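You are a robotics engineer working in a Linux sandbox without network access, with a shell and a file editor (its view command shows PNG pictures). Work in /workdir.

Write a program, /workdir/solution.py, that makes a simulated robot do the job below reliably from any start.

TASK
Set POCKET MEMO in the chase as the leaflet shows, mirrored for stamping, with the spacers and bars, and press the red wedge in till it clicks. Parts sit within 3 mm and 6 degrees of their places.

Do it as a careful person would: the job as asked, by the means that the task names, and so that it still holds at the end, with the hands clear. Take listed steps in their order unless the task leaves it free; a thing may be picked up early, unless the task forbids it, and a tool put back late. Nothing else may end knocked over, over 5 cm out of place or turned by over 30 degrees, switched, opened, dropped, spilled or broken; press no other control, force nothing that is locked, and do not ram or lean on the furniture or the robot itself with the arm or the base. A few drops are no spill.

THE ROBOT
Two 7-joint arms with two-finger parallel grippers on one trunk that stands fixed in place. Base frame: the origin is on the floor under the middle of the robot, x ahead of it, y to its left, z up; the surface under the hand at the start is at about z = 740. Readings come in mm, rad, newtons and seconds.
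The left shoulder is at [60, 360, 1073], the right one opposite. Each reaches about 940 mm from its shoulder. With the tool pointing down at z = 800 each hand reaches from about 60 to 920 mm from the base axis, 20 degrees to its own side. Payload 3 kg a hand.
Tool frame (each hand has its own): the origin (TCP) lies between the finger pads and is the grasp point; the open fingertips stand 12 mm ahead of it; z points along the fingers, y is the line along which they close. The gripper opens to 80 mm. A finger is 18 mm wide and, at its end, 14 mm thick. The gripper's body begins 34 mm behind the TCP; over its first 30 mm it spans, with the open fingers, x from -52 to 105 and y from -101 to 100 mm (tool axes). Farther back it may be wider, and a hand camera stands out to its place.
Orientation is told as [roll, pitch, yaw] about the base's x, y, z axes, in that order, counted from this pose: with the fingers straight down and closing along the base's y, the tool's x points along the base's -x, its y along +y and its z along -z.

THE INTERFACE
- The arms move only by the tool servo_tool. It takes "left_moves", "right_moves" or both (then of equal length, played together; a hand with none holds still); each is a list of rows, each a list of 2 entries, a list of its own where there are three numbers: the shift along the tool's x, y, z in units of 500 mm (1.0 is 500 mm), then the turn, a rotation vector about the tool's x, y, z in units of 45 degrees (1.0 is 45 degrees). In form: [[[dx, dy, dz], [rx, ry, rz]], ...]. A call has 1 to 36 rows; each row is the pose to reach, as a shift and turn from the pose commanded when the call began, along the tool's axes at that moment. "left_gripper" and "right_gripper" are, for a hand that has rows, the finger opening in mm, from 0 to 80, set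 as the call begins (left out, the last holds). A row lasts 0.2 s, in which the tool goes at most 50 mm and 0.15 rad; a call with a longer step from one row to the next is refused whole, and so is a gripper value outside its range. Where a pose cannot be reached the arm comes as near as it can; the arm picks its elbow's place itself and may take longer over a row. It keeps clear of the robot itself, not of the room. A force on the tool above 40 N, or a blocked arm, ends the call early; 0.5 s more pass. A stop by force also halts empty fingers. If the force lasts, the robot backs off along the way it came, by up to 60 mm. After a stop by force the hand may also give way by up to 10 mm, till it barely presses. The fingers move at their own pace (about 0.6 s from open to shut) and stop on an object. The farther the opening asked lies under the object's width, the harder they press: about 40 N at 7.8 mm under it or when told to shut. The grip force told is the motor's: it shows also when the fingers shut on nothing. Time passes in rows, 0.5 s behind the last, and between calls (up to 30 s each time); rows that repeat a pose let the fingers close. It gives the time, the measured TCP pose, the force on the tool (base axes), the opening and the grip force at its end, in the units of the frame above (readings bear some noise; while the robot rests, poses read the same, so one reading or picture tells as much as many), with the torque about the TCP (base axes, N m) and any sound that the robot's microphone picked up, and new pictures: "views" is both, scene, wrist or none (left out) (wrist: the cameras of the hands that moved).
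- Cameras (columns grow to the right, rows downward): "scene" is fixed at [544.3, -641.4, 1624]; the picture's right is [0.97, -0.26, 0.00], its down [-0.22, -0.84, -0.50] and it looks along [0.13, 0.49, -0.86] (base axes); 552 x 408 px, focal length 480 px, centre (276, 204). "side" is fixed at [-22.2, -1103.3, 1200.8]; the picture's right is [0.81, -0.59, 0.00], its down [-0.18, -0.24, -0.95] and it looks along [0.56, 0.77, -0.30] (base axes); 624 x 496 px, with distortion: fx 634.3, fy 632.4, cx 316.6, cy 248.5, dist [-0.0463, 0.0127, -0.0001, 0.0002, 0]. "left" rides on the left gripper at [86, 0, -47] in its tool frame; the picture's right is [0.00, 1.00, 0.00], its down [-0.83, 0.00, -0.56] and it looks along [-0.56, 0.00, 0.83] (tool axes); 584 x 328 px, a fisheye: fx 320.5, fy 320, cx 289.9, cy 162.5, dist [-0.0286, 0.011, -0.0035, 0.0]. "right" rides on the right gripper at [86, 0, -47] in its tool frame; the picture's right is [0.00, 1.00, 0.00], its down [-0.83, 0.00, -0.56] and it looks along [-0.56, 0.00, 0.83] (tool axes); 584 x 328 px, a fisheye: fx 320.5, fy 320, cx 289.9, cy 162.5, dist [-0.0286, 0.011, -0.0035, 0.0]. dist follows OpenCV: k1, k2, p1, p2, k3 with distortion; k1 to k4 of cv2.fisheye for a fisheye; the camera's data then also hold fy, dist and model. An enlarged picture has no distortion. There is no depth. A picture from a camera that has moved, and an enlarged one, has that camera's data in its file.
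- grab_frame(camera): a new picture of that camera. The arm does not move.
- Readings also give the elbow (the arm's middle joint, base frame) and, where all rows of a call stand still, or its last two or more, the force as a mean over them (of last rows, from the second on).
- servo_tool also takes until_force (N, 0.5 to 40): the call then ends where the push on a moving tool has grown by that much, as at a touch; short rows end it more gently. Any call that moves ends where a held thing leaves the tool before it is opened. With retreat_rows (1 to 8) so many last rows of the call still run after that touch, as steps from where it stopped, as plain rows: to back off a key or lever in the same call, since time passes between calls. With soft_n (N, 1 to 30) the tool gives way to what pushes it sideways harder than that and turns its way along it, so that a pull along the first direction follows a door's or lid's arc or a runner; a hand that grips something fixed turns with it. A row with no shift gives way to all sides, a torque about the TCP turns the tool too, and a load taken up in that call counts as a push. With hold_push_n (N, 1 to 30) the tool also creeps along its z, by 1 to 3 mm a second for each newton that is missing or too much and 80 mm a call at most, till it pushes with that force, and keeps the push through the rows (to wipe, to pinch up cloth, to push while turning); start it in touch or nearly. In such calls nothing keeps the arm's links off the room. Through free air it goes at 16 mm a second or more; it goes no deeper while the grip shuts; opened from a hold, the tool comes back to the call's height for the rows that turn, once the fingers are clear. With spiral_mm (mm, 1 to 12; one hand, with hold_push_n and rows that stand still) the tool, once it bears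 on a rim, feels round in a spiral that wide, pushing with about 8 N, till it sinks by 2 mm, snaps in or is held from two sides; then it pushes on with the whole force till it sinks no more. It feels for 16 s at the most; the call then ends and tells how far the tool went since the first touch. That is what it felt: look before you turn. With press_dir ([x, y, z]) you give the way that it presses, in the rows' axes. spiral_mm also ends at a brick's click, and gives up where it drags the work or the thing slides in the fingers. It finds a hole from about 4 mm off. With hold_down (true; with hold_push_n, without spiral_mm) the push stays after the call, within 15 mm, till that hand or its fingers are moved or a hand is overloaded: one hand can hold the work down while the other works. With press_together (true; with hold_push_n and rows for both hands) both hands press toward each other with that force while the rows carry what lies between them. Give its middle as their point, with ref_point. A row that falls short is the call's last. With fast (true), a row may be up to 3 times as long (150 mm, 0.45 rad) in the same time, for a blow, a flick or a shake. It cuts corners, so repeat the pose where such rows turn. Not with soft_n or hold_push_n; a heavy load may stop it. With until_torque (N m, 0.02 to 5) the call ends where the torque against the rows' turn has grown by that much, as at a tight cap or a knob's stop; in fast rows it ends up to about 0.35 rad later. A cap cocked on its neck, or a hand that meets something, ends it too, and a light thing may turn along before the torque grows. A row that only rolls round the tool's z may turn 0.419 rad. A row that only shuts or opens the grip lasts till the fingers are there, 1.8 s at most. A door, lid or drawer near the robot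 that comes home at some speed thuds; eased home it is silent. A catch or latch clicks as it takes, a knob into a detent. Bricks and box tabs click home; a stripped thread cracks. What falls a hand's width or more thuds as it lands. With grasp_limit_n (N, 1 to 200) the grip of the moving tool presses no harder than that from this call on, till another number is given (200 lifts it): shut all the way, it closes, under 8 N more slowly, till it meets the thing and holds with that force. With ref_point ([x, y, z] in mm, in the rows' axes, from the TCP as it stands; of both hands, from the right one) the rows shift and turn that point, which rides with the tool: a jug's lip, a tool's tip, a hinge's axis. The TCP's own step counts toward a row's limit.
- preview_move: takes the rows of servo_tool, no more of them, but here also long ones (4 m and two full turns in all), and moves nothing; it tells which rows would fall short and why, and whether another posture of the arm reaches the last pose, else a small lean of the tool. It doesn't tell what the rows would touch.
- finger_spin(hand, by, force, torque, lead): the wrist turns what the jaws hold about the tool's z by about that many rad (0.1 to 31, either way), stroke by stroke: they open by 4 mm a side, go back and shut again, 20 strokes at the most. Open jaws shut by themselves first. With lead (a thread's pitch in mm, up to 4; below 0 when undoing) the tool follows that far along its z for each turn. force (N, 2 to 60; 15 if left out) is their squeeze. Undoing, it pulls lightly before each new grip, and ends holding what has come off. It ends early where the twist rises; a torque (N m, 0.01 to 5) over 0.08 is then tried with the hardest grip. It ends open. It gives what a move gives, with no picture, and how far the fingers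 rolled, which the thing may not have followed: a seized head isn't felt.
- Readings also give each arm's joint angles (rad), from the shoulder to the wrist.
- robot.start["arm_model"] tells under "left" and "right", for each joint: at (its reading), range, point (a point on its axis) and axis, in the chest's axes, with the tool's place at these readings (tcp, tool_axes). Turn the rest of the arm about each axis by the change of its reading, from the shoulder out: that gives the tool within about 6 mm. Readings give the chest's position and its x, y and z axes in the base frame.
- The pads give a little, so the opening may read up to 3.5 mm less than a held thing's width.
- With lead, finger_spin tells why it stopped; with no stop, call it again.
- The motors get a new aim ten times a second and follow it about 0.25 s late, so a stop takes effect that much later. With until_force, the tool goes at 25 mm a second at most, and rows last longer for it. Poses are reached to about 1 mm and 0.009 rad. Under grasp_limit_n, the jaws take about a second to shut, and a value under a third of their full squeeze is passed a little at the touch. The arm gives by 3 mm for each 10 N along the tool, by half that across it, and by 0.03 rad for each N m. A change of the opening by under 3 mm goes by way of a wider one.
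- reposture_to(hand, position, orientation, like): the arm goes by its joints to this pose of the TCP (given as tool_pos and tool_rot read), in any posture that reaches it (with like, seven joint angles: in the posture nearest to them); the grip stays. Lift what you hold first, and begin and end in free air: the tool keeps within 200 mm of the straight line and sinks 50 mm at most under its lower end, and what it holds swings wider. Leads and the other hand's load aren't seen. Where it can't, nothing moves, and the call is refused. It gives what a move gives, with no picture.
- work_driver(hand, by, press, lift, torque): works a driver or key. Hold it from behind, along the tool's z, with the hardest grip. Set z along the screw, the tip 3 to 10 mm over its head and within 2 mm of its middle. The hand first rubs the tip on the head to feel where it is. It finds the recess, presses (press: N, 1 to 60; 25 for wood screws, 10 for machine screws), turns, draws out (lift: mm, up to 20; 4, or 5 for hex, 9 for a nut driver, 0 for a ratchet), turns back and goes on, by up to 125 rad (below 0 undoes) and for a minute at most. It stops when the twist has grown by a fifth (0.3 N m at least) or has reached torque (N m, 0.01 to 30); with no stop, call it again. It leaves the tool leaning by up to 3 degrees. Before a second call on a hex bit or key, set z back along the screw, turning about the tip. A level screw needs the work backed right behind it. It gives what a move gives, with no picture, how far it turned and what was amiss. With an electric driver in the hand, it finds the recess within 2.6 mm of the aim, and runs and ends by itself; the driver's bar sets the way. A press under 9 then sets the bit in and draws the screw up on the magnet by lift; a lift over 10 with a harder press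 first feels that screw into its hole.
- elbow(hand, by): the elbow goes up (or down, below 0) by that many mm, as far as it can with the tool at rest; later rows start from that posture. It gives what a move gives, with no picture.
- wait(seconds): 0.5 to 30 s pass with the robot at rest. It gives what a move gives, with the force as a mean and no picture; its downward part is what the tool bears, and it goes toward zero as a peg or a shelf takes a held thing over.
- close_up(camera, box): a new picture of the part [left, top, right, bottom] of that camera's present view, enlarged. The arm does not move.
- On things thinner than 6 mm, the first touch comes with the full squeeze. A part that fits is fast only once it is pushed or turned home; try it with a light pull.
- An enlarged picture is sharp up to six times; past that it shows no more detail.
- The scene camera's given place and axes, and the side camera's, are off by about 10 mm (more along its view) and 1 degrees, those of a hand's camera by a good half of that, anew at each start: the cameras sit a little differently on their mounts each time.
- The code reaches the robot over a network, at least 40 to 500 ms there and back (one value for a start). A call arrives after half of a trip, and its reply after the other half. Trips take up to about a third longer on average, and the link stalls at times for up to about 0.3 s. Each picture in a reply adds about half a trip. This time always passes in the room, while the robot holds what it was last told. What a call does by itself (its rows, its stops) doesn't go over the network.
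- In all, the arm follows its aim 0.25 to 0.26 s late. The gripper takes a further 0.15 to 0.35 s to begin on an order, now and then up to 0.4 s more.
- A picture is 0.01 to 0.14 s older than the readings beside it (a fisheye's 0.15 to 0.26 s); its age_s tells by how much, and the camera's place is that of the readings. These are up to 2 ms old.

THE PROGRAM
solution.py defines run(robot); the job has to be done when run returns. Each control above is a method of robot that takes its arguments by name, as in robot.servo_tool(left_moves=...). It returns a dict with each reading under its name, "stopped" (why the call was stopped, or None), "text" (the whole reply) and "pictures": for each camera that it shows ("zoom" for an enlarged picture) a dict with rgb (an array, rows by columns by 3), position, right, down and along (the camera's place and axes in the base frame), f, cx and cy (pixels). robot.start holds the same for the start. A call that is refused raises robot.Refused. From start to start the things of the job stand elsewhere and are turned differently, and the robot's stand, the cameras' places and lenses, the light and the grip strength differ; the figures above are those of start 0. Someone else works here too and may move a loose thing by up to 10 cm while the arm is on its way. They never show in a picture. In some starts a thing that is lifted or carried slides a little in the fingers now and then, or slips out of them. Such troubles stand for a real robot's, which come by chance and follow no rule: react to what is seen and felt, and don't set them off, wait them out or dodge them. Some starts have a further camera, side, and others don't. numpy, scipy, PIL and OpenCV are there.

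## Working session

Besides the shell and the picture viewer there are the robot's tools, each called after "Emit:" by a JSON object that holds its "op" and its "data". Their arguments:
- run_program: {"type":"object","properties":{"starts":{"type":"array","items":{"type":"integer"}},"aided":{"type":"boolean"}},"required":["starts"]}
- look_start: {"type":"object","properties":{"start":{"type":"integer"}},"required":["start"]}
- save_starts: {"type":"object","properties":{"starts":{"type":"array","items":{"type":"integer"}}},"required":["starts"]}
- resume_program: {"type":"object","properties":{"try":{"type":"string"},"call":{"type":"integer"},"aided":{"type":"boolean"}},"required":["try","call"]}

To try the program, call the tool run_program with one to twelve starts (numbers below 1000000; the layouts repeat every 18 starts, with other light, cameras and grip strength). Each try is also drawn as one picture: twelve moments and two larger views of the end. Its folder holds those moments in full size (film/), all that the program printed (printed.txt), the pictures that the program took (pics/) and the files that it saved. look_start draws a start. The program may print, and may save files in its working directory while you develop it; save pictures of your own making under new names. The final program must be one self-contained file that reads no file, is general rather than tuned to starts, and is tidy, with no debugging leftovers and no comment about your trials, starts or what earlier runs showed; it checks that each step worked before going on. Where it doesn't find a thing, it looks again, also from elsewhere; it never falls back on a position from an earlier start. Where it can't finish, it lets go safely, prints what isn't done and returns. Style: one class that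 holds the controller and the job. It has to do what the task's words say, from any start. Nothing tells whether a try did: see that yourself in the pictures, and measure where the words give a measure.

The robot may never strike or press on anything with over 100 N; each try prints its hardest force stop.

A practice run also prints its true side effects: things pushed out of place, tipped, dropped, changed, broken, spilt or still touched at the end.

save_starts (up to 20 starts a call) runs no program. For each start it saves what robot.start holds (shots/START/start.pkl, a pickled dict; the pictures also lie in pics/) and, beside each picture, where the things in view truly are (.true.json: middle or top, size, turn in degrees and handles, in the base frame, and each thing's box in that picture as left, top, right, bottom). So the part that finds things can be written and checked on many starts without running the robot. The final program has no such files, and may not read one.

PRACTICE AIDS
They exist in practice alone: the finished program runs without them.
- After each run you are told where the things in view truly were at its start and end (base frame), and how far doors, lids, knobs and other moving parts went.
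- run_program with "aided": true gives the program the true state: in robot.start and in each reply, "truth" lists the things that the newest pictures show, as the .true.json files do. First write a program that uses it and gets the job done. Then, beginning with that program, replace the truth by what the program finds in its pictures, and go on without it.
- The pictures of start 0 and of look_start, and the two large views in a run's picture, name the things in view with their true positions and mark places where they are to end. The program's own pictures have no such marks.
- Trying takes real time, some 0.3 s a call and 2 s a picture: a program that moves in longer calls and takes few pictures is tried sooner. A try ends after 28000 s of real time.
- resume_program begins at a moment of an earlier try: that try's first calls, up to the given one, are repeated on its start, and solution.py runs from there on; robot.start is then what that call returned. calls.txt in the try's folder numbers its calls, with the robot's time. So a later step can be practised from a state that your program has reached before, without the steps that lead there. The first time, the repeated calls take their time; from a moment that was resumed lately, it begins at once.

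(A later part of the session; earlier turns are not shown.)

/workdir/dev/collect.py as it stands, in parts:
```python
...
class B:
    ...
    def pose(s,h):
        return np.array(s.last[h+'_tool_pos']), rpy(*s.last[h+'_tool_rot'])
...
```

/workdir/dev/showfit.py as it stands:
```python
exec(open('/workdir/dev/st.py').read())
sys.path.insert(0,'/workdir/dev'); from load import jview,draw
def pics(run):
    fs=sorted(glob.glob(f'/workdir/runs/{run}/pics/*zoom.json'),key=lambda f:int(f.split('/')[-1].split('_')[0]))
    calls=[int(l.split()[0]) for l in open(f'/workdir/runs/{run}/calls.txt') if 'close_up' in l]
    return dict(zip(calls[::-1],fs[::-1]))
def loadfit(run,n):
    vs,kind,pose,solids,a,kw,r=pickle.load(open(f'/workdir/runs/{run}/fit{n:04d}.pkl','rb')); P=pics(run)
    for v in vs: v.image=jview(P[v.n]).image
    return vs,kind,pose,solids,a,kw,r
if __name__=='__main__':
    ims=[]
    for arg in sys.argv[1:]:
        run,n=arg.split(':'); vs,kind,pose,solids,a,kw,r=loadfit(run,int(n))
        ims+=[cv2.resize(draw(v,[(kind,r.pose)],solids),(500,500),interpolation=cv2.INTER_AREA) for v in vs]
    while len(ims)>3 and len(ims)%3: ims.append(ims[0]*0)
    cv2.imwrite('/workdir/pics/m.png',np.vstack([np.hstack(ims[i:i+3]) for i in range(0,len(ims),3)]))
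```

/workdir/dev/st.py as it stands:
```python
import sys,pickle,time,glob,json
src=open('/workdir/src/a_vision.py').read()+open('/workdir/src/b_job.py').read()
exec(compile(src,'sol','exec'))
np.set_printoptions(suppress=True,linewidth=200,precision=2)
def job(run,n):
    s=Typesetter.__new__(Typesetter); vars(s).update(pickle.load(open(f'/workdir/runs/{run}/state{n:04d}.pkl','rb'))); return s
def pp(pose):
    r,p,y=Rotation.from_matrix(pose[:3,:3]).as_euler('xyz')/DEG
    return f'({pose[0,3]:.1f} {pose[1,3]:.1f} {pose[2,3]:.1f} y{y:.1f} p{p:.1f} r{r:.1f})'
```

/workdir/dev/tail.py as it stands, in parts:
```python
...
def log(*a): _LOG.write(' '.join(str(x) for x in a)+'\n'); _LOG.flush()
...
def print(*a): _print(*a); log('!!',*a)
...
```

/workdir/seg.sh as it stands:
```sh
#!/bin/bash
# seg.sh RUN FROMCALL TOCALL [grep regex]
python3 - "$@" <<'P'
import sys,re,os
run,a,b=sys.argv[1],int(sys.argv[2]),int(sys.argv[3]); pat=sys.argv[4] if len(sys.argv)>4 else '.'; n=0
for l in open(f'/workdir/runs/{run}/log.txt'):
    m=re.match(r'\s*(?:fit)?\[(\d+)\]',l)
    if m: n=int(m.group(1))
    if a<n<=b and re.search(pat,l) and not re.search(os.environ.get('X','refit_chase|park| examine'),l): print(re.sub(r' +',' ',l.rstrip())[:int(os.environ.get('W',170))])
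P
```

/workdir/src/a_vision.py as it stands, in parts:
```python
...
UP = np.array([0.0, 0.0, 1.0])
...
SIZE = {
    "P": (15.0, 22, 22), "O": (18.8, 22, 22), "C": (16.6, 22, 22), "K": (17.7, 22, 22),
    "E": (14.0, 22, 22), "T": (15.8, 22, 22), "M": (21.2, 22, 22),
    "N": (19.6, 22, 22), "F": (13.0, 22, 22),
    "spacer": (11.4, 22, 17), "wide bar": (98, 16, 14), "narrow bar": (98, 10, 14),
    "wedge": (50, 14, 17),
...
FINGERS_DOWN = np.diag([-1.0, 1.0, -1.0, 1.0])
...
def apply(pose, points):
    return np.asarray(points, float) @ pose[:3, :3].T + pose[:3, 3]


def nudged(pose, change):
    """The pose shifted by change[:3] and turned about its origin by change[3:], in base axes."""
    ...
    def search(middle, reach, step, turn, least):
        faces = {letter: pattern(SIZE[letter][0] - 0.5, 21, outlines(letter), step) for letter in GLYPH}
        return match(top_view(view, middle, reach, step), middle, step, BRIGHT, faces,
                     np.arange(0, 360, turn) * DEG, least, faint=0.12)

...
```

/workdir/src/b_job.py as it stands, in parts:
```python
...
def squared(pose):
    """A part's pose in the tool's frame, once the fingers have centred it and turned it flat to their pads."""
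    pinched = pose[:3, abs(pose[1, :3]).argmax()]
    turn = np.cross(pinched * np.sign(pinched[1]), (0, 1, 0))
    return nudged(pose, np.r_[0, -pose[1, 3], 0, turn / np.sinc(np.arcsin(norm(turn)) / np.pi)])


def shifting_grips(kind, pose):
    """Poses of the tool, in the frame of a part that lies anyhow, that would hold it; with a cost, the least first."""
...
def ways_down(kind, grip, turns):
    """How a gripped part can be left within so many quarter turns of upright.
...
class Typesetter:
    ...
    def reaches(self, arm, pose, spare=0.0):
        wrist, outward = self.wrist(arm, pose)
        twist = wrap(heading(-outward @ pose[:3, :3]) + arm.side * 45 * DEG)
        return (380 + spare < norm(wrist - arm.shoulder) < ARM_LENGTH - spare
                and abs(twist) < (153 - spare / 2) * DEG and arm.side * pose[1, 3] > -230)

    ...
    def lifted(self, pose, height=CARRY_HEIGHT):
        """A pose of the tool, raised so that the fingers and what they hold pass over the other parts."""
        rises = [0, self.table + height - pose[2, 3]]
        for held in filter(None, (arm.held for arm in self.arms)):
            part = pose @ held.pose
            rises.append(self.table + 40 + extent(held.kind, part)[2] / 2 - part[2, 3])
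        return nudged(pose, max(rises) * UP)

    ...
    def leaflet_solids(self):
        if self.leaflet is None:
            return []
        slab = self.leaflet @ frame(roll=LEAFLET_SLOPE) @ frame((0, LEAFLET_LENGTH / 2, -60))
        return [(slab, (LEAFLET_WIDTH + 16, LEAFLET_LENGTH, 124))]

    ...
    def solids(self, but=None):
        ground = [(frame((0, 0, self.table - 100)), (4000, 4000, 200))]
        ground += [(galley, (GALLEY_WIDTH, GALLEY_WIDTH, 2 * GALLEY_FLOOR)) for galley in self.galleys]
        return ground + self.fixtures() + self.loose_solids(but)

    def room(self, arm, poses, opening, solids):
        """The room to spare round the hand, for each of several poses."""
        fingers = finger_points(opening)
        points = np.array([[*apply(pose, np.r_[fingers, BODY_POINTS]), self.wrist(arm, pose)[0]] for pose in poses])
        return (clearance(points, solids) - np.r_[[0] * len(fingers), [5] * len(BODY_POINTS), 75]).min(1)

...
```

View /workdir/pics/m.png

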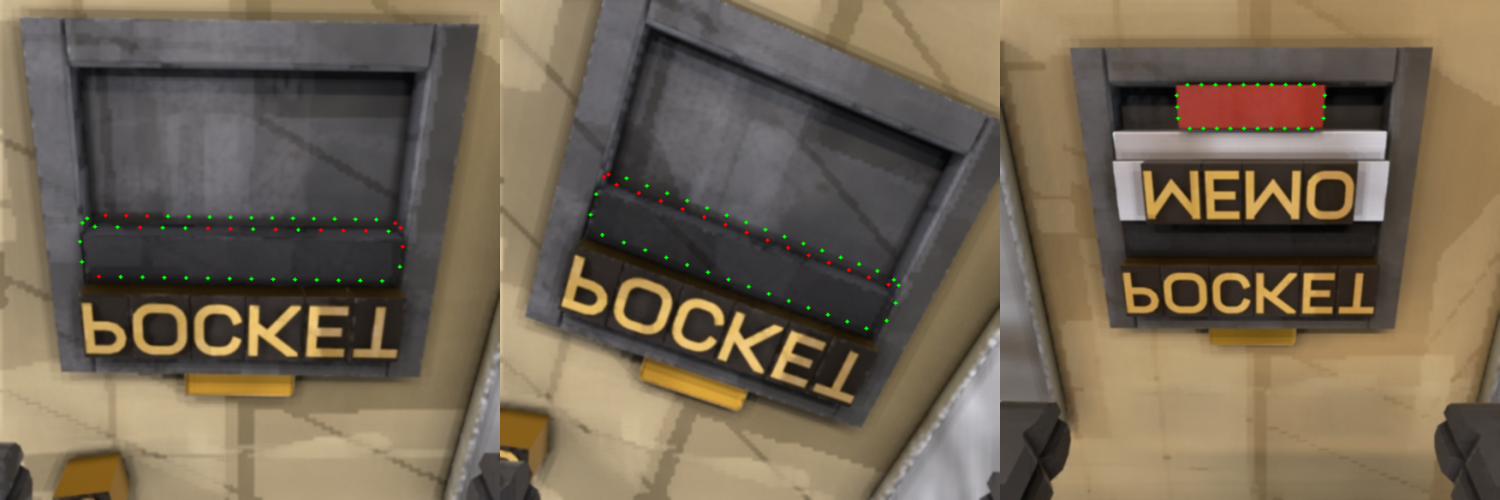

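```bash
cd /workdir && X=zzz ./seg.sh 032_start6 213 330 'fit\[|STOP|!!|===|take' | grep -v refit| cut -c1-150 | head -32; echo; X=zzz ./seg.sh 032_start6 688 742 | grep -v -E 'refit|recognise|take'| cut -c1-140
```

```text
 fit[218] recognise C (517.7 0.9 750.8 y0.0 p0.2 r0.2) d[-0.2 -0.2 -0.5] share 0.98/0.68/112 true [518.0, 1.0] z[740.0, 763.0] y0.0 t0
 fit[220] take C (518.0 0.5 750.8 y0.0 p0.2 r0.2) d[ 0.3 -0.3 0. ] share 0.97/0.67/59 true [518.0, 1.0] z[740.0, 763.0] y0.0 t0
[221] t510 l take (514.3 0.5 782.4 y0.0 p0.2 r0.2) e[ 0.2 -0.1 0.3] F[-0.6, -0.5, -0.8] w36.0 E215/0.0
[222] t512 l take (514.3 0.5 766.4 y0.0 p0.2 r0.2) e[ 0.3 0.3 -0.6] F[0.2, 0.3, 0.3] w36.0 E210/0.0
[223] t515 l take (514.3 0.5 766.4 y0.0 p0.2 r0.2) e[ 0.3 0.3 -0.5] F[-0.9, -0.3, 0.2] w21.4 E210/0.0
[224] t518 l steer (701.6 16.1 818.3 y-90.0 p0.0 r0.0) e[-59.7 -5.1 -1.6] F[-0.3, 1.0, -0.6] w0.0 E251/0.2 STOP row 13 (left hand): the held thing lef
!! Trying again: the left hand was stopped on its way.
=== BRING C at call 225
 fit[239] FALLEN C (567.5 -12.9 751.0 y-61.7 p-0.9 r90.9) d[ 0.2 -0.1 -0.3] share 0.93/0.57/162 true [567.0, -13.0] z[740.0, 762.0] y-61.0 t90
 fit[241] take C (566.9 -12.8 751.0 y-61.2 p-0.9 r90.9) d[-0.6 0.1 0. ] share 1.00/0.80/18 true [567.0, -13.0] z[740.0, 762.0] y-61.0 t90
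[242] t568 r take (558.5 -11.5 783.8 y173.8 p45.0 r1.3) e[-0.6 -0.6 -0.2] F[-0.6, 0.1, 0.8] w30.1 E-58/-1.0
[243] t571 r take (558.5 -11.5 767.8 y173.8 p45.0 r1.3) e[ 1.2 -0.3 3.4] F[0.1, -0.6, -0.3] w30.1 E-52/-0.9 STOP row 7 (right hand): touch
!! Trying again: something is in the way of the fingers at the C.
=== BRING C at call 244
 fit[256] FALLEN C (567.1 -13.2 751.5 y-61.5 p-0.7 r89.8) d[ 0.3 -0.2 0.2] share 0.95/0.65/167 true [567.0, -13.0] z[740.0, 762.0] y-61.0 t90
 fit[258] take C (566.7 -12.6 751.5 y-61.1 p-0.7 r89.8) d[-0.5 0.7 -0. ] share 1.00/0.76/18 true [567.0, -13.0] z[740.0, 762.0] y-61.0 t90
[259] t621 r take (557.6 -11.2 783.2 y173.7 p50.0 r1.1) e[-0.3 0. 0.4] F[0.0, -0.2, -0.5] w40.3 E-198/0.0
[260] t624 r take (557.6 -11.2 767.2 y173.7 p50.0 r1.1) e[ 0.8 -0.3 4. ] F[-0.1, 0.1, 1.5] w40.3 E-199/0.0 STOP row 7 (right hand): touch
!! Trying again: something is in the way of the fingers at the C.
=== BRING C at call 261
 fit[271] FALLEN C (567.2 -13.1 751.2 y-62.0 p-0.6 r90.3) d[ 0.2 -0.3 -0.1] share 0.95/0.60/168 true [567.0, -13.0] z[740.0, 762.0] y-61.0 t90
 fit[273] take C (566.6 -12.7 751.2 y-61.2 p-0.6 r90.3) d[-0.6 0.4 -0. ] share 1.00/0.78/18 true [567.0, -13.0] z[740.0, 762.0] y-61.0 t90
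[274] t663 r take (557.5 -11.4 783.1 y173.5 p50.0 r0.9) e[-0.2 0.1 0.1] F[0.0, -0.5, 0.9] w30.7 E-199/0.0
[275] t665 r take (557.5 -11.4 767.1 y173.5 p50.0 r0.9) e[-0.2 -0.3 4.3] F[0.5, 0.2, 0.6] w30.7 E-195/0.0 STOP row 7 (right hand): touch
!! Trying again: something is in the way of the fingers at the C.
=== BRING C at call 276
 fit[286] FALLEN C (567.2 -13.1 751.4 y-61.8 p-0.2 r89.5) d[-0.4 0.1 0.1] share 0.96/0.63/167 true [567.0, -13.0] z[740.0, 762.0] y-61.0 t90
 fit[288] take C (566.9 -12.8 751.4 y-61.2 p-0.2 r89.5) d[-0.3 0.3 0. ] share 1.00/0.63/18 true [567.0, -13.0] z[740.0, 762.0] y-61.0 t90
[289] t705 r take (558.5 -11.7 783.9 y173.1 p45.0 r0.4) e[ 0. -0.3 0.5] F[1.1, -0.2, -0.5] w30.4 E-204/-0.0
[290] t707 r take (558.5 -11.7 767.9 y173.1 p45.0 r0.4) e[-0.2 -0.2 3.7] F[-0.2, -0.5, 0.0] w30.4 E-200/-0.0 STOP row 7 (right hand): touch
!! Trying again: something is in the way of the fingers at the C.
=== BRING C at call 291

[690] t1560 r steer (663.9 69.7 818.3 y89.9 p0.0 r0.0) e[ 1.2 1. -0.3] F[-0.4, 0.6, -0.2] w20.8 E-217/0.3
 fit[691] view_held spacer (665.2 64.5 804.2 y-90.3 p0.6 r-0.2) d[ 0.2 1.1 -0.6] share 1.00/0.63/29 true [665.0, 63.0] z[796.0, 813.0] y-91.
[693] t1563 r set_sort (639.8 67.6 796.8 y90.3 p0.8 r-0.1) e[ 2.1 -1.2 -1.4] F[0.1, 0.9, -0.3] w20.8 E-216/0.3
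[694] t1565 r set_sort (639.8 67.6 796.8 y90.3 p0.8 r-0.1) e[-0.1 1.2 -0.3] F[-0.1, -0.1, -0.6] w20.8 E-216/0.3
[695] t1566 r set_sort (639.8 67.6 796.8 y90.3 p0.8 r-0.1) e[ 0.1 -0.2 -0.4] F[0.2, 0.8, -1.0] w20.8 E-221/0.3
[696] t1569 r set_sort (639.8 67.6 776.0 y90.3 p0.8 r-0.1) e[-0.6 0.2 -0.7] F[-0.7, -0.7, 0.6] w20.8 E-218/0.3
[697] t1571 r feel (639.8 75.1 776.0 y90.3 p0.8 r-0.1) e[-0.9 -3.9 -0.6] F[-0.3, -0.5, 0.1] w20.8 E-213/0.3 STOP row 7 (right hand): touch
 FELT [0.6 0. 0. ]
[698] t1572 r set_sort (639.8 71.2 776.0 y90.3 p0.8 r-0.1) e[-0.1 -0.4 0.4] F[0.4, 0.8, 0.1] w20.8 E-216/0.3
[699] t1575 r set_sort (652.5 70.8 776.0 y90.3 p0.8 r-0.1) e[ 0.1 -0.1 -0.2] F[-0.2, 0.3, -0.1] w20.8 E-214/0.3
[700] t1576 r set_sort (654.5 70.8 776.0 y90.3 p0.8 r-0.1) e[-0.7 -0.8 0.1] F[-0.2, 0.3, 0.0] w20.8 E-213/0.3
[701] t1578 r set_sort (654.5 70.8 776.0 y90.3 p0.8 r-0.1) e[-0.2 -0.1 0. ] F[-0.5, 0.1, 0.2] w20.8 E-212/0.3
[702] t1580 r release (654.5 70.8 776.0 y90.3 p0.8 r-0.1) e[-0.2 -0.1 0.1] F[-1.2, 0.1, 0.6] w27.8 E-212/0.3
[703] t1582 r release (654.5 70.8 788.3 y90.3 p0.8 r-0.1) e[ 0.8 0.3 -0.2] F[-0.1, 0.2, -0.6] w27.8 E-212/0.3
[704] t1584 r steer (625.8 62.3 790.3 y90.2 p0.0 r0.0) e[-2. -1.2 0.1] F[0.3, 0.1, -0.4] w0.0 E-227/0.3
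[705] t1586 r push (625.8 62.3 774.3 y90.2 p0.0 r0.0) e[ 0.4 0. -0.9] F[-0.2, 0.3, -0.5] w0.0 E-221/0.3
[706] t1590 r push (640.3 62.3 774.3 y90.2 p0.0 r0.0) e[-1.1 0.7 0.6] F[-1.1, -0.4, 0.8] w0.0 E-221/0.3 STOP row 15 (right hand): touch
[707] t1591 r push (636.2 63.0 774.9 y90.3 p0.1 r-0.1) e[-0.5 -0.7 -0.5] F[0.9, -0.1, -0.7] w0.0 E-218/0.3
[708] t1593 r steer (670.2 49.2 851.7 y90.3 p14.0 r0.0) e[-0.6 -0.1 -1.1] F[0.5, 1.3, 0.1] w80.1 E-199/0.2
 fit[710] check_slot spacer (663.5 63.7 756.8 y-90.1 p-0.0 r0.0) d[-0.2 1.3 -0. ] share 1.00/0.94/10 true [664.0, 64.0] z[748.0, 765.0] y-90
 fit[710] check_slot spacer (663.5 63.7 756.8 y-90.1 p-0.0 r0.0) d[ 3.8 1.4 -0. ] share 1.00/0.94/10 true [664.0, 64.0] z[748.0, 765.0] y-90
 SLOT spacer (-1.1 -0.1 -0.0 y0.0 p-0.0 r0.0) ('vs true', [-0.5, -0.3], -90.0, 0, [748.0, 765.0])
=== BRING narrow bar at call 710
[711] t1598 r steer (723.4 -356.6 865.1 y90.3 p28.0 r-0.0) e[ 0.1 -1.4 0.1] F[-0.8, -0.5, -0.3] w80.1 E-334/-0.0
[714] t1602 r steer (653.4 -357.4 865.1 y90.3 p28.0 r-0.0) e[-0.9 -0.1 2.5] F[-0.1, -0.2, 0.5] w80.1 E-332/-0.0
[716] t1606 r steer (721.5 -361.5 810.3 y92.4 p0.1 r-0.2) e[-0.1 0.1 -1.8] F[-0.5, 0.4, 1.4] w24.4 E-395/0.2
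[723] t1622 r steer (647.6 68.8 818.3 y89.9 p0.0 r0.0) e[ 0.1 -0.2 1.8] F[0.0, 0.6, -0.5] w8.9 E-218/0.3
 fit[724] view_held narrow bar (647.6 22.0 802.7 y-90.3 p3.9 r0.1) d[ 0.2 2.2 -3.8] share 0.74/0.48/23 true [648.0, 19.0] z[800.0, 814.0] y9
[726] t1624 r tilt_in (643.3 71.9 802.4 y90.0 p-1.3 r-0.0) e[-0.9 -0.3 1.4] F[-0.1, 0.0, -1.4] w8.9 E-221/0.3
[727] t1626 r tilt_in (643.3 71.9 802.4 y90.0 p-1.3 r-0.0) e[-0. -0.8 -0.1] F[1.1, -1.4, -0.4] w8.9 E-217/0.3
[728] t1627 r tilt_in (643.3 71.9 802.4 y90.0 p-1.3 r-0.0) e[ 0.1 0.7 -0.2] F[0.5, 1.2, -0.5] w8.9 E-216/0.3
[729] t1630 r tilt_in (646.8 71.7 780.9 y90.0 p-1.6 r-0.0) e[ 0.9 0.1 -0.7] F[-2.2, 0.1, -0.2] w8.9 E-217/0.3
[730] t1634 r feel (646.8 62.3 780.9 y90.0 p-1.6 r-0.0) e[1.1 3. 0.4] F[-0.8, 0.3, -0.1] w8.9 E-219/0.3 STOP row 14 (right hand): touch
 FELT [-1.6 0. 0. ]
[731] t1635 r tilt_in (646.8 65.2 780.7 y90.0 p-1.6 r-0.0) e[ 0.4 -0.1 -0.5] F[-0.1, 2.6, 0.6] w8.9 E-219/0.3
[732] t1637 r tilt_in (646.8 65.4 778.4 y90.0 p-2.3 r-0.0) e[-0.3 -0.5 -0.9] F[2.0, 2.0, 0.1] w8.9 E-220/0.3
[733] t1638 r tilt_in (646.8 65.4 778.4 y90.0 p-2.3 r-0.0) e[-0.3 -0.5 -0.9] F[-0.2, 1.5, -0.6] w8.9 E-220/0.3
[734] t1639 r tilt_in (646.8 65.4 778.4 y90.0 p-2.3 r-0.0) e[ 0.4 0.1 -0.9] F[0.8, -1.3, 0.7] w8.9 E-222/0.3
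[735] t1640 r tilt_in (646.8 65.4 778.4 y90.0 p-2.3 r-0.0) e[-0.8 -0.3 -0. ] F[-0.5, 1.1, -0.2] w8.9 E-221/0.3
[736] t1642 r tilt_in (646.8 65.4 778.4 y90.0 p-2.3 r-0.0) e[ 0.2 -0.3 0.2] F[0.0, 1.4, 0.2] w8.9 E-221/0.3
[737] t1644 r release (646.8 65.4 778.4 y90.0 p-2.3 r-0.0) e[ 0.3 -0.2 0.2] F[0.2, 1.1, 0.7] w16.0 E-221/0.3
[738] t1646 r release (646.8 65.4 788.3 y90.0 p-2.3 r-0.0) e[ 1.2 -1.1 -0.2] F[0.5, 0.0, 1.2] w15.9 E-224/0.3
[739] t1648 r steer (670.1 49.4 851.7 y90.0 p14.0 r0.0) e[0.2 0.6 1.1] F[-1.0, -0.2, -0.5] w79.8 E-196/0.2
 fit[741] check_slot narrow bar (644.2 17.9 755.3 y-87.7 p0.0 r-0.0) d[-2.9 -1.8 0. ] share 0.60/0.32/40 true [645.0, 16.0] z[748.0, 773.0] 
 fit[741] check_slot narrow bar (643.7 15.8 755.3 y-88.6 p-0.0 r0.0) d[ 0.7 -4. -0. ] share 0.88/0.64/42 true [645.0, 16.0] z[748.0, 773.0] 
 SLOT narrow bar (3.6 -3.9 -0.0 y1.4 p-0.0 r0.0) ('vs true', [-1.3, -0.2], 93.0, 7, [748.0, 773.0])
!! Trying again: the narrow bar does not sit in its place.
[742] t1650 r recover (670.1 49.6 852.0 y90.0 p14.0 r0.0) e[0.2 0.4 0.8] F[-0.3, -0.7, 1.1] w79.8 E-196/0.2
=== BRING narrow bar at call 742
```

```bash
cd /workdir && cat > dev/held.py <<'P'
import re,sys,glob,numpy as np
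n=0
for f in sorted(sum([glob.glob(f'/workdir/runs/{p}*/log.txt') for p in sys.argv[1:]],[])):
    for l in open(f):
        m=re.search(r'fit\[(\d+)\] view_held (.*) \((\S+) (\S+) (\S+) y(\S+) p(\S+) r(\S+)\) d\[(.*?)\] share (\S+) true \[(.*?)\] z\[(.*?)\] y(\S+) t(\S+)',l)
        if not m: continue
        g=m.groups(); p=np.array(g[2:5],float); d=np.array(g[8].split(),float); t=np.r_[eval(g[10]),np.mean(eval(g[11]))-.65*(len(g[1])==1)]; n+=1
        if abs(t-p+d).max()>1.6 or abs(t-p).max()>2 or abs(abs(float(g[6]))-float(g[13]))>1.6 or float(g[13])>1: print(f.split('/')[3],g[0],g[1],'slid',(t-p+d).round(1),'fit',d,'p',g[6],'t',g[13],g[9])
print(n)
P
python3 dev/held.py 024 031 032; python3 dev/showfit.py 032_start6:724 032_start6:239
```

```text
024_start0 188 E slid [-0.5  0.7 -1.9] fit [-0.4  1.7 -1.3] p 0.2 t 1 0.96/0.79/57
024_start0 378 wide bar slid [-0.  -1.6  1.9] fit [-0.3 -0.8  2. ] p -0.9 t 1 0.79/0.57/33
024_start1 288 spacer slid [-0.5  1.3 -0.5] fit [ 0.1 -0.8 -1.3] p 1.5 t 180 0.93/0.59/27
024_start1 488 spacer slid [-0.1  1.6 -3.5] fit [-0.2  1.1 -3.7] p 0.4 t 2 0.97/0.63/29
024_start1 554 spacer slid [-0.1  0.  -0.5] fit [-0.   1.  -0.8] p 3.2 t 2 0.97/0.64/30
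024_start3 182 E slid [ 0.1  0.9 -3.7] fit [-0.4 -0.3 -2.3] p 1.0 t 2 0.75/0.60/57
024_start3 250 wide bar slid [-0.3  2.4 -1.1] fit [ 0.   1.5 -0.1] p -0.5 t 1 0.71/0.43/28
024_start3 336 E slid [ 0.3  0.  -0.4] fit [-0.4 -0.2  0.7] p 1.8 t 0 0.84/0.64/58
024_start3 364 M slid [ 0.1  1.1 -1.8] fit [-0.2  1.6 -1.1] p 0.5 t 0 0.84/0.64/62
024_start3 408 O slid [ 0.6  0.1 -3. ] fit [-0.3  0.6 -2.3] p 3.6 t 3 0.93/0.73/58
024_start3 458 spacer slid [-0.3 -0.5 -1.2] fit [-0.3  0.8 -2. ] p 2.7 t 2 0.93/0.61/29
024_start3 486 narrow bar slid [-0.6 -0.1  0.8] fit [ 0.1 -1.3  4.4] p -3.1 t 0 0.64/0.49/25
024_start3 528 wedge slid [ 0.3 -0.4 -0.7] fit [ 5.  -0.1 -3. ] p -0.4 t 1 0.84/0.63/37
024_start3 550 wedge slid [ 0.6  0.6 -0.5] fit [ 2.9 -0.1 -1.5] p 0.3 t 0 0.76/0.52/42
024_start4 402 E slid [0.6 0.6 0.7] fit [-0.1 -0.9 -0.4] p 5.6 t 0 1.00/0.79/16
031_start0 536 narrow bar slid [-0.2 -0.2  0.1] fit [-0.   2.7 -2.2] p 0.9 t 0 1.00/0.72/23
031_start1 556 narrow bar slid [-0.4 -0.8 -0.2] fit [-0.3 -0.5 -0.5] p 2.7 t 3 0.96/0.74/24
031_start13 526 spacer slid [-0.1  0.3 -0.4] fit [ 0.1  1.2 -0.6] p 2.3 t 178 0.97/0.69/29
031_start13 558 narrow bar slid [-0.7 -0.1  0.5] fit [-0.2  2.3  2.6] p -5.0 t 0 0.91/0.73/23
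031_start13 584 wedge slid [ 0.6 -0.3  0.2] fit [ 3.1 -0.2 -1.3] p -0.0 t 0 0.57/0.44/37
031_start4 302 E slid [ 0.5  0.3 -1.5] fit [-0.1 -0.7 -0.4] p 5.6 t 0 1.00/0.77/18
031_start4 391 wide bar slid [-0.4  1.2 -0.2] fit [0.2 1.3 3. ] p -2.2 t 0 0.65/0.44/20
031_start4 410 wide bar slid [ 0.5 -1.9 -0.4] fit [-0.  -2.1  1. ] p -0.9 t 1 0.75/0.53/20
031_start4 634 narrow bar slid [ 0.8 -0.7  0.8] fit [0.1 3.2 1.3] p -3.8 t 0 0.71/0.59/21
032_start17 474 spacer slid [ 0.  -0.7 -0.6] fit [ 0.   1.7 -1. ] p 0.3 t 1 1.00/0.59/29
032_start17 549 wedge slid [-1.1 -0.   1.2] fit [1.  0.1 0.6] p -0.0 t 0 0.81/0.54/42
032_start5 128 C slid [ 0.2  0.9 -0.3] fit [-0.2  0.7  1.1] p -1.8 t 0 0.94/0.62/36
032_start5 193 E slid [-0.1  0.5 -0.1] fit [-0.1  1.   1.3] p -1.8 t 0 0.91/0.59/35
032_start5 244 wide bar slid [-0.2  0.9  0.5] fit [-0.1  0.5  2.6] p -1.9 t 0 0.79/0.35/24
032_start5 273 spacer slid [ 0.1 -0.1 -1.4] fit [-0.  -1.5 -0.9] p 1.7 t 0 1.00/0.82/22
032_start5 326 E slid [ 0.3 -0.9 -1.8] fit [-0.1 -1.3 -0.8] p -1.4 t 1 0.95/0.70/40
032_start5 483 wedge slid [-1.8  0.   1. ] fit [ 4.  -0.1 -1.3] p -0.4 t 0 0.79/0.51/42
032_start6 724 narrow bar slid [ 0.6 -0.8  0.5] fit [ 0.2  2.2 -3.8] p 3.9 t 1 0.74/0.48/23
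032_start8 524 narrow bar slid [-0.   0.   0.6] fit [-0.3  2.5 -1.6] p 1.1 t 0 1.00/0.58/21
200
```

View /workdir/pics/m.png

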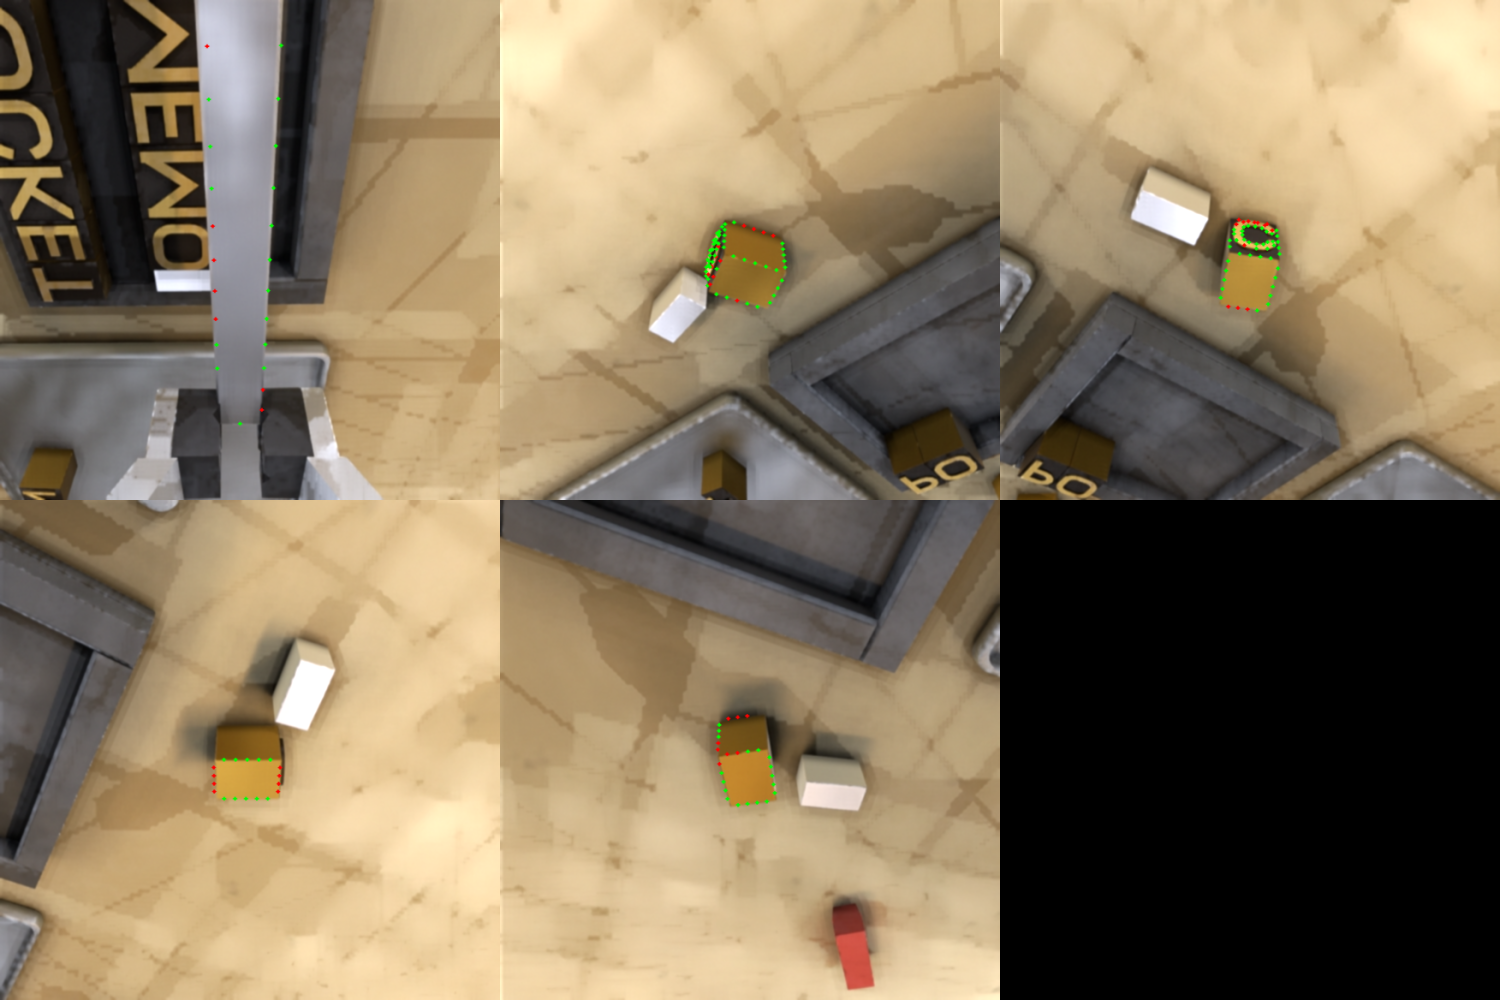

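```bash
cd /workdir && cat > /tmp/m.py <<'P'
exec(open('/workdir/dev/st.py').read())
s=job('032_start14',458)
part=max((p for p in s.parts if p.kind=='O'),key=lambda p:p.score); slot=[x for x in s.slots if x.filled is None][0]
print(pp(part.pose),'leaflet',pp(s.leaflet),apply(inv(s.leaflet),part.pose[:3,3]))
print([(p.kind,round(float(p.score),2),p.pose[:2,3].round()) for p in s.parts if p.score>.45])
sol=s.solids(part); arm=s.arms[0]; rows=[]
for cost,g in shifting_grips('O',part.pose):
    t=part.pose@g
    if s.reaches(arm,t) and s.reaches(arm,s.lifted(t)):
        w=abs(g[:3,1])@SIZE['O']
        rows.append((s.room(arm,[t,nudged(t,15*UP)],w+4,sol).min(),s.room(arm,[t],w+4,s.leaflet_solids()).min(),cost,pp(t@FINGERS_DOWN),len(list(ways_down('O',inv(squared(inv(g))),0)))))
print(len(rows))
for r in sorted(rows)[::-1][:8]: print(r)
P
python3 /tmp/m.py 2>&1 | grep -v -i -E 'gimbal|r,p,y'; python3 dev/showfit.py 032_start14:457
```

```text
(916.9 -273.2 751.1 y102.1 p-0.3 r-0.1) leaflet (813.6 6.4 740.5 y-89.6 p0.0 r0.0) [280.37 101.17  10.59]
[('O', 1.0, array([ 917., -273.])), ('F', 0.89, array([ 595., -220.])), ('N', 0.89, array([708., 144.])), ('narrow bar', 0.87, array([ 701., -477.])), ('wedge', 0.87, array([ 843., -364.])), ('spacer', 0.79, array([ 717., -129.]))]
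354
(np.float64(-2.752627275845148), np.float64(-1.6388277607717612), np.float64(40.02272727272727), '(912.0 -276.8 763.5 y35.9 p-30.0 r0.3)', 1)
(np.float64(-2.7640833147270047), np.float64(-1.375180867091359), np.float64(44.0), '(912.0 -276.8 766.5 y35.9 p-30.0 r0.3)', 1)
(np.float64(-2.7755393536088047), np.float64(-1.3643607012304813), np.float64(54.9375), '(912.1 -276.8 769.5 y35.9 p-30.0 r0.3)', 1)
(np.float64(-4.405909159134694), np.float64(-3.3531806912349396), np.float64(38.19642857142857), '(912.0 -276.8 760.5 y35.9 p-30.0 r0.3)', 1)
(np.float64(-12.830807324569385), np.float64(-12.830807324569385), np.float64(42.9375), '(911.4 -275.8 769.5 y23.9 p-30.0 r0.3)', 1)
(np.float64(-14.537707006682588), np.float64(-14.537707006682588), np.float64(42.59100308674083), '(899.8 -276.9 760.8 y-168.2 p50.0 r-0.4)', 1)
(np.float64(-14.547142020092231), np.float64(-14.547142020092231), np.float64(32.43103448275862), '(911.4 -275.8 766.5 y23.9 p-30.0 r0.3)', 1)
(np.float64(-15.02892308910468), np.float64(-15.02892308910468), np.float64(38.14102586735103), '(902.5 -276.4 763.8 y-168.2 p50.0 r-0.4)', 1)
```

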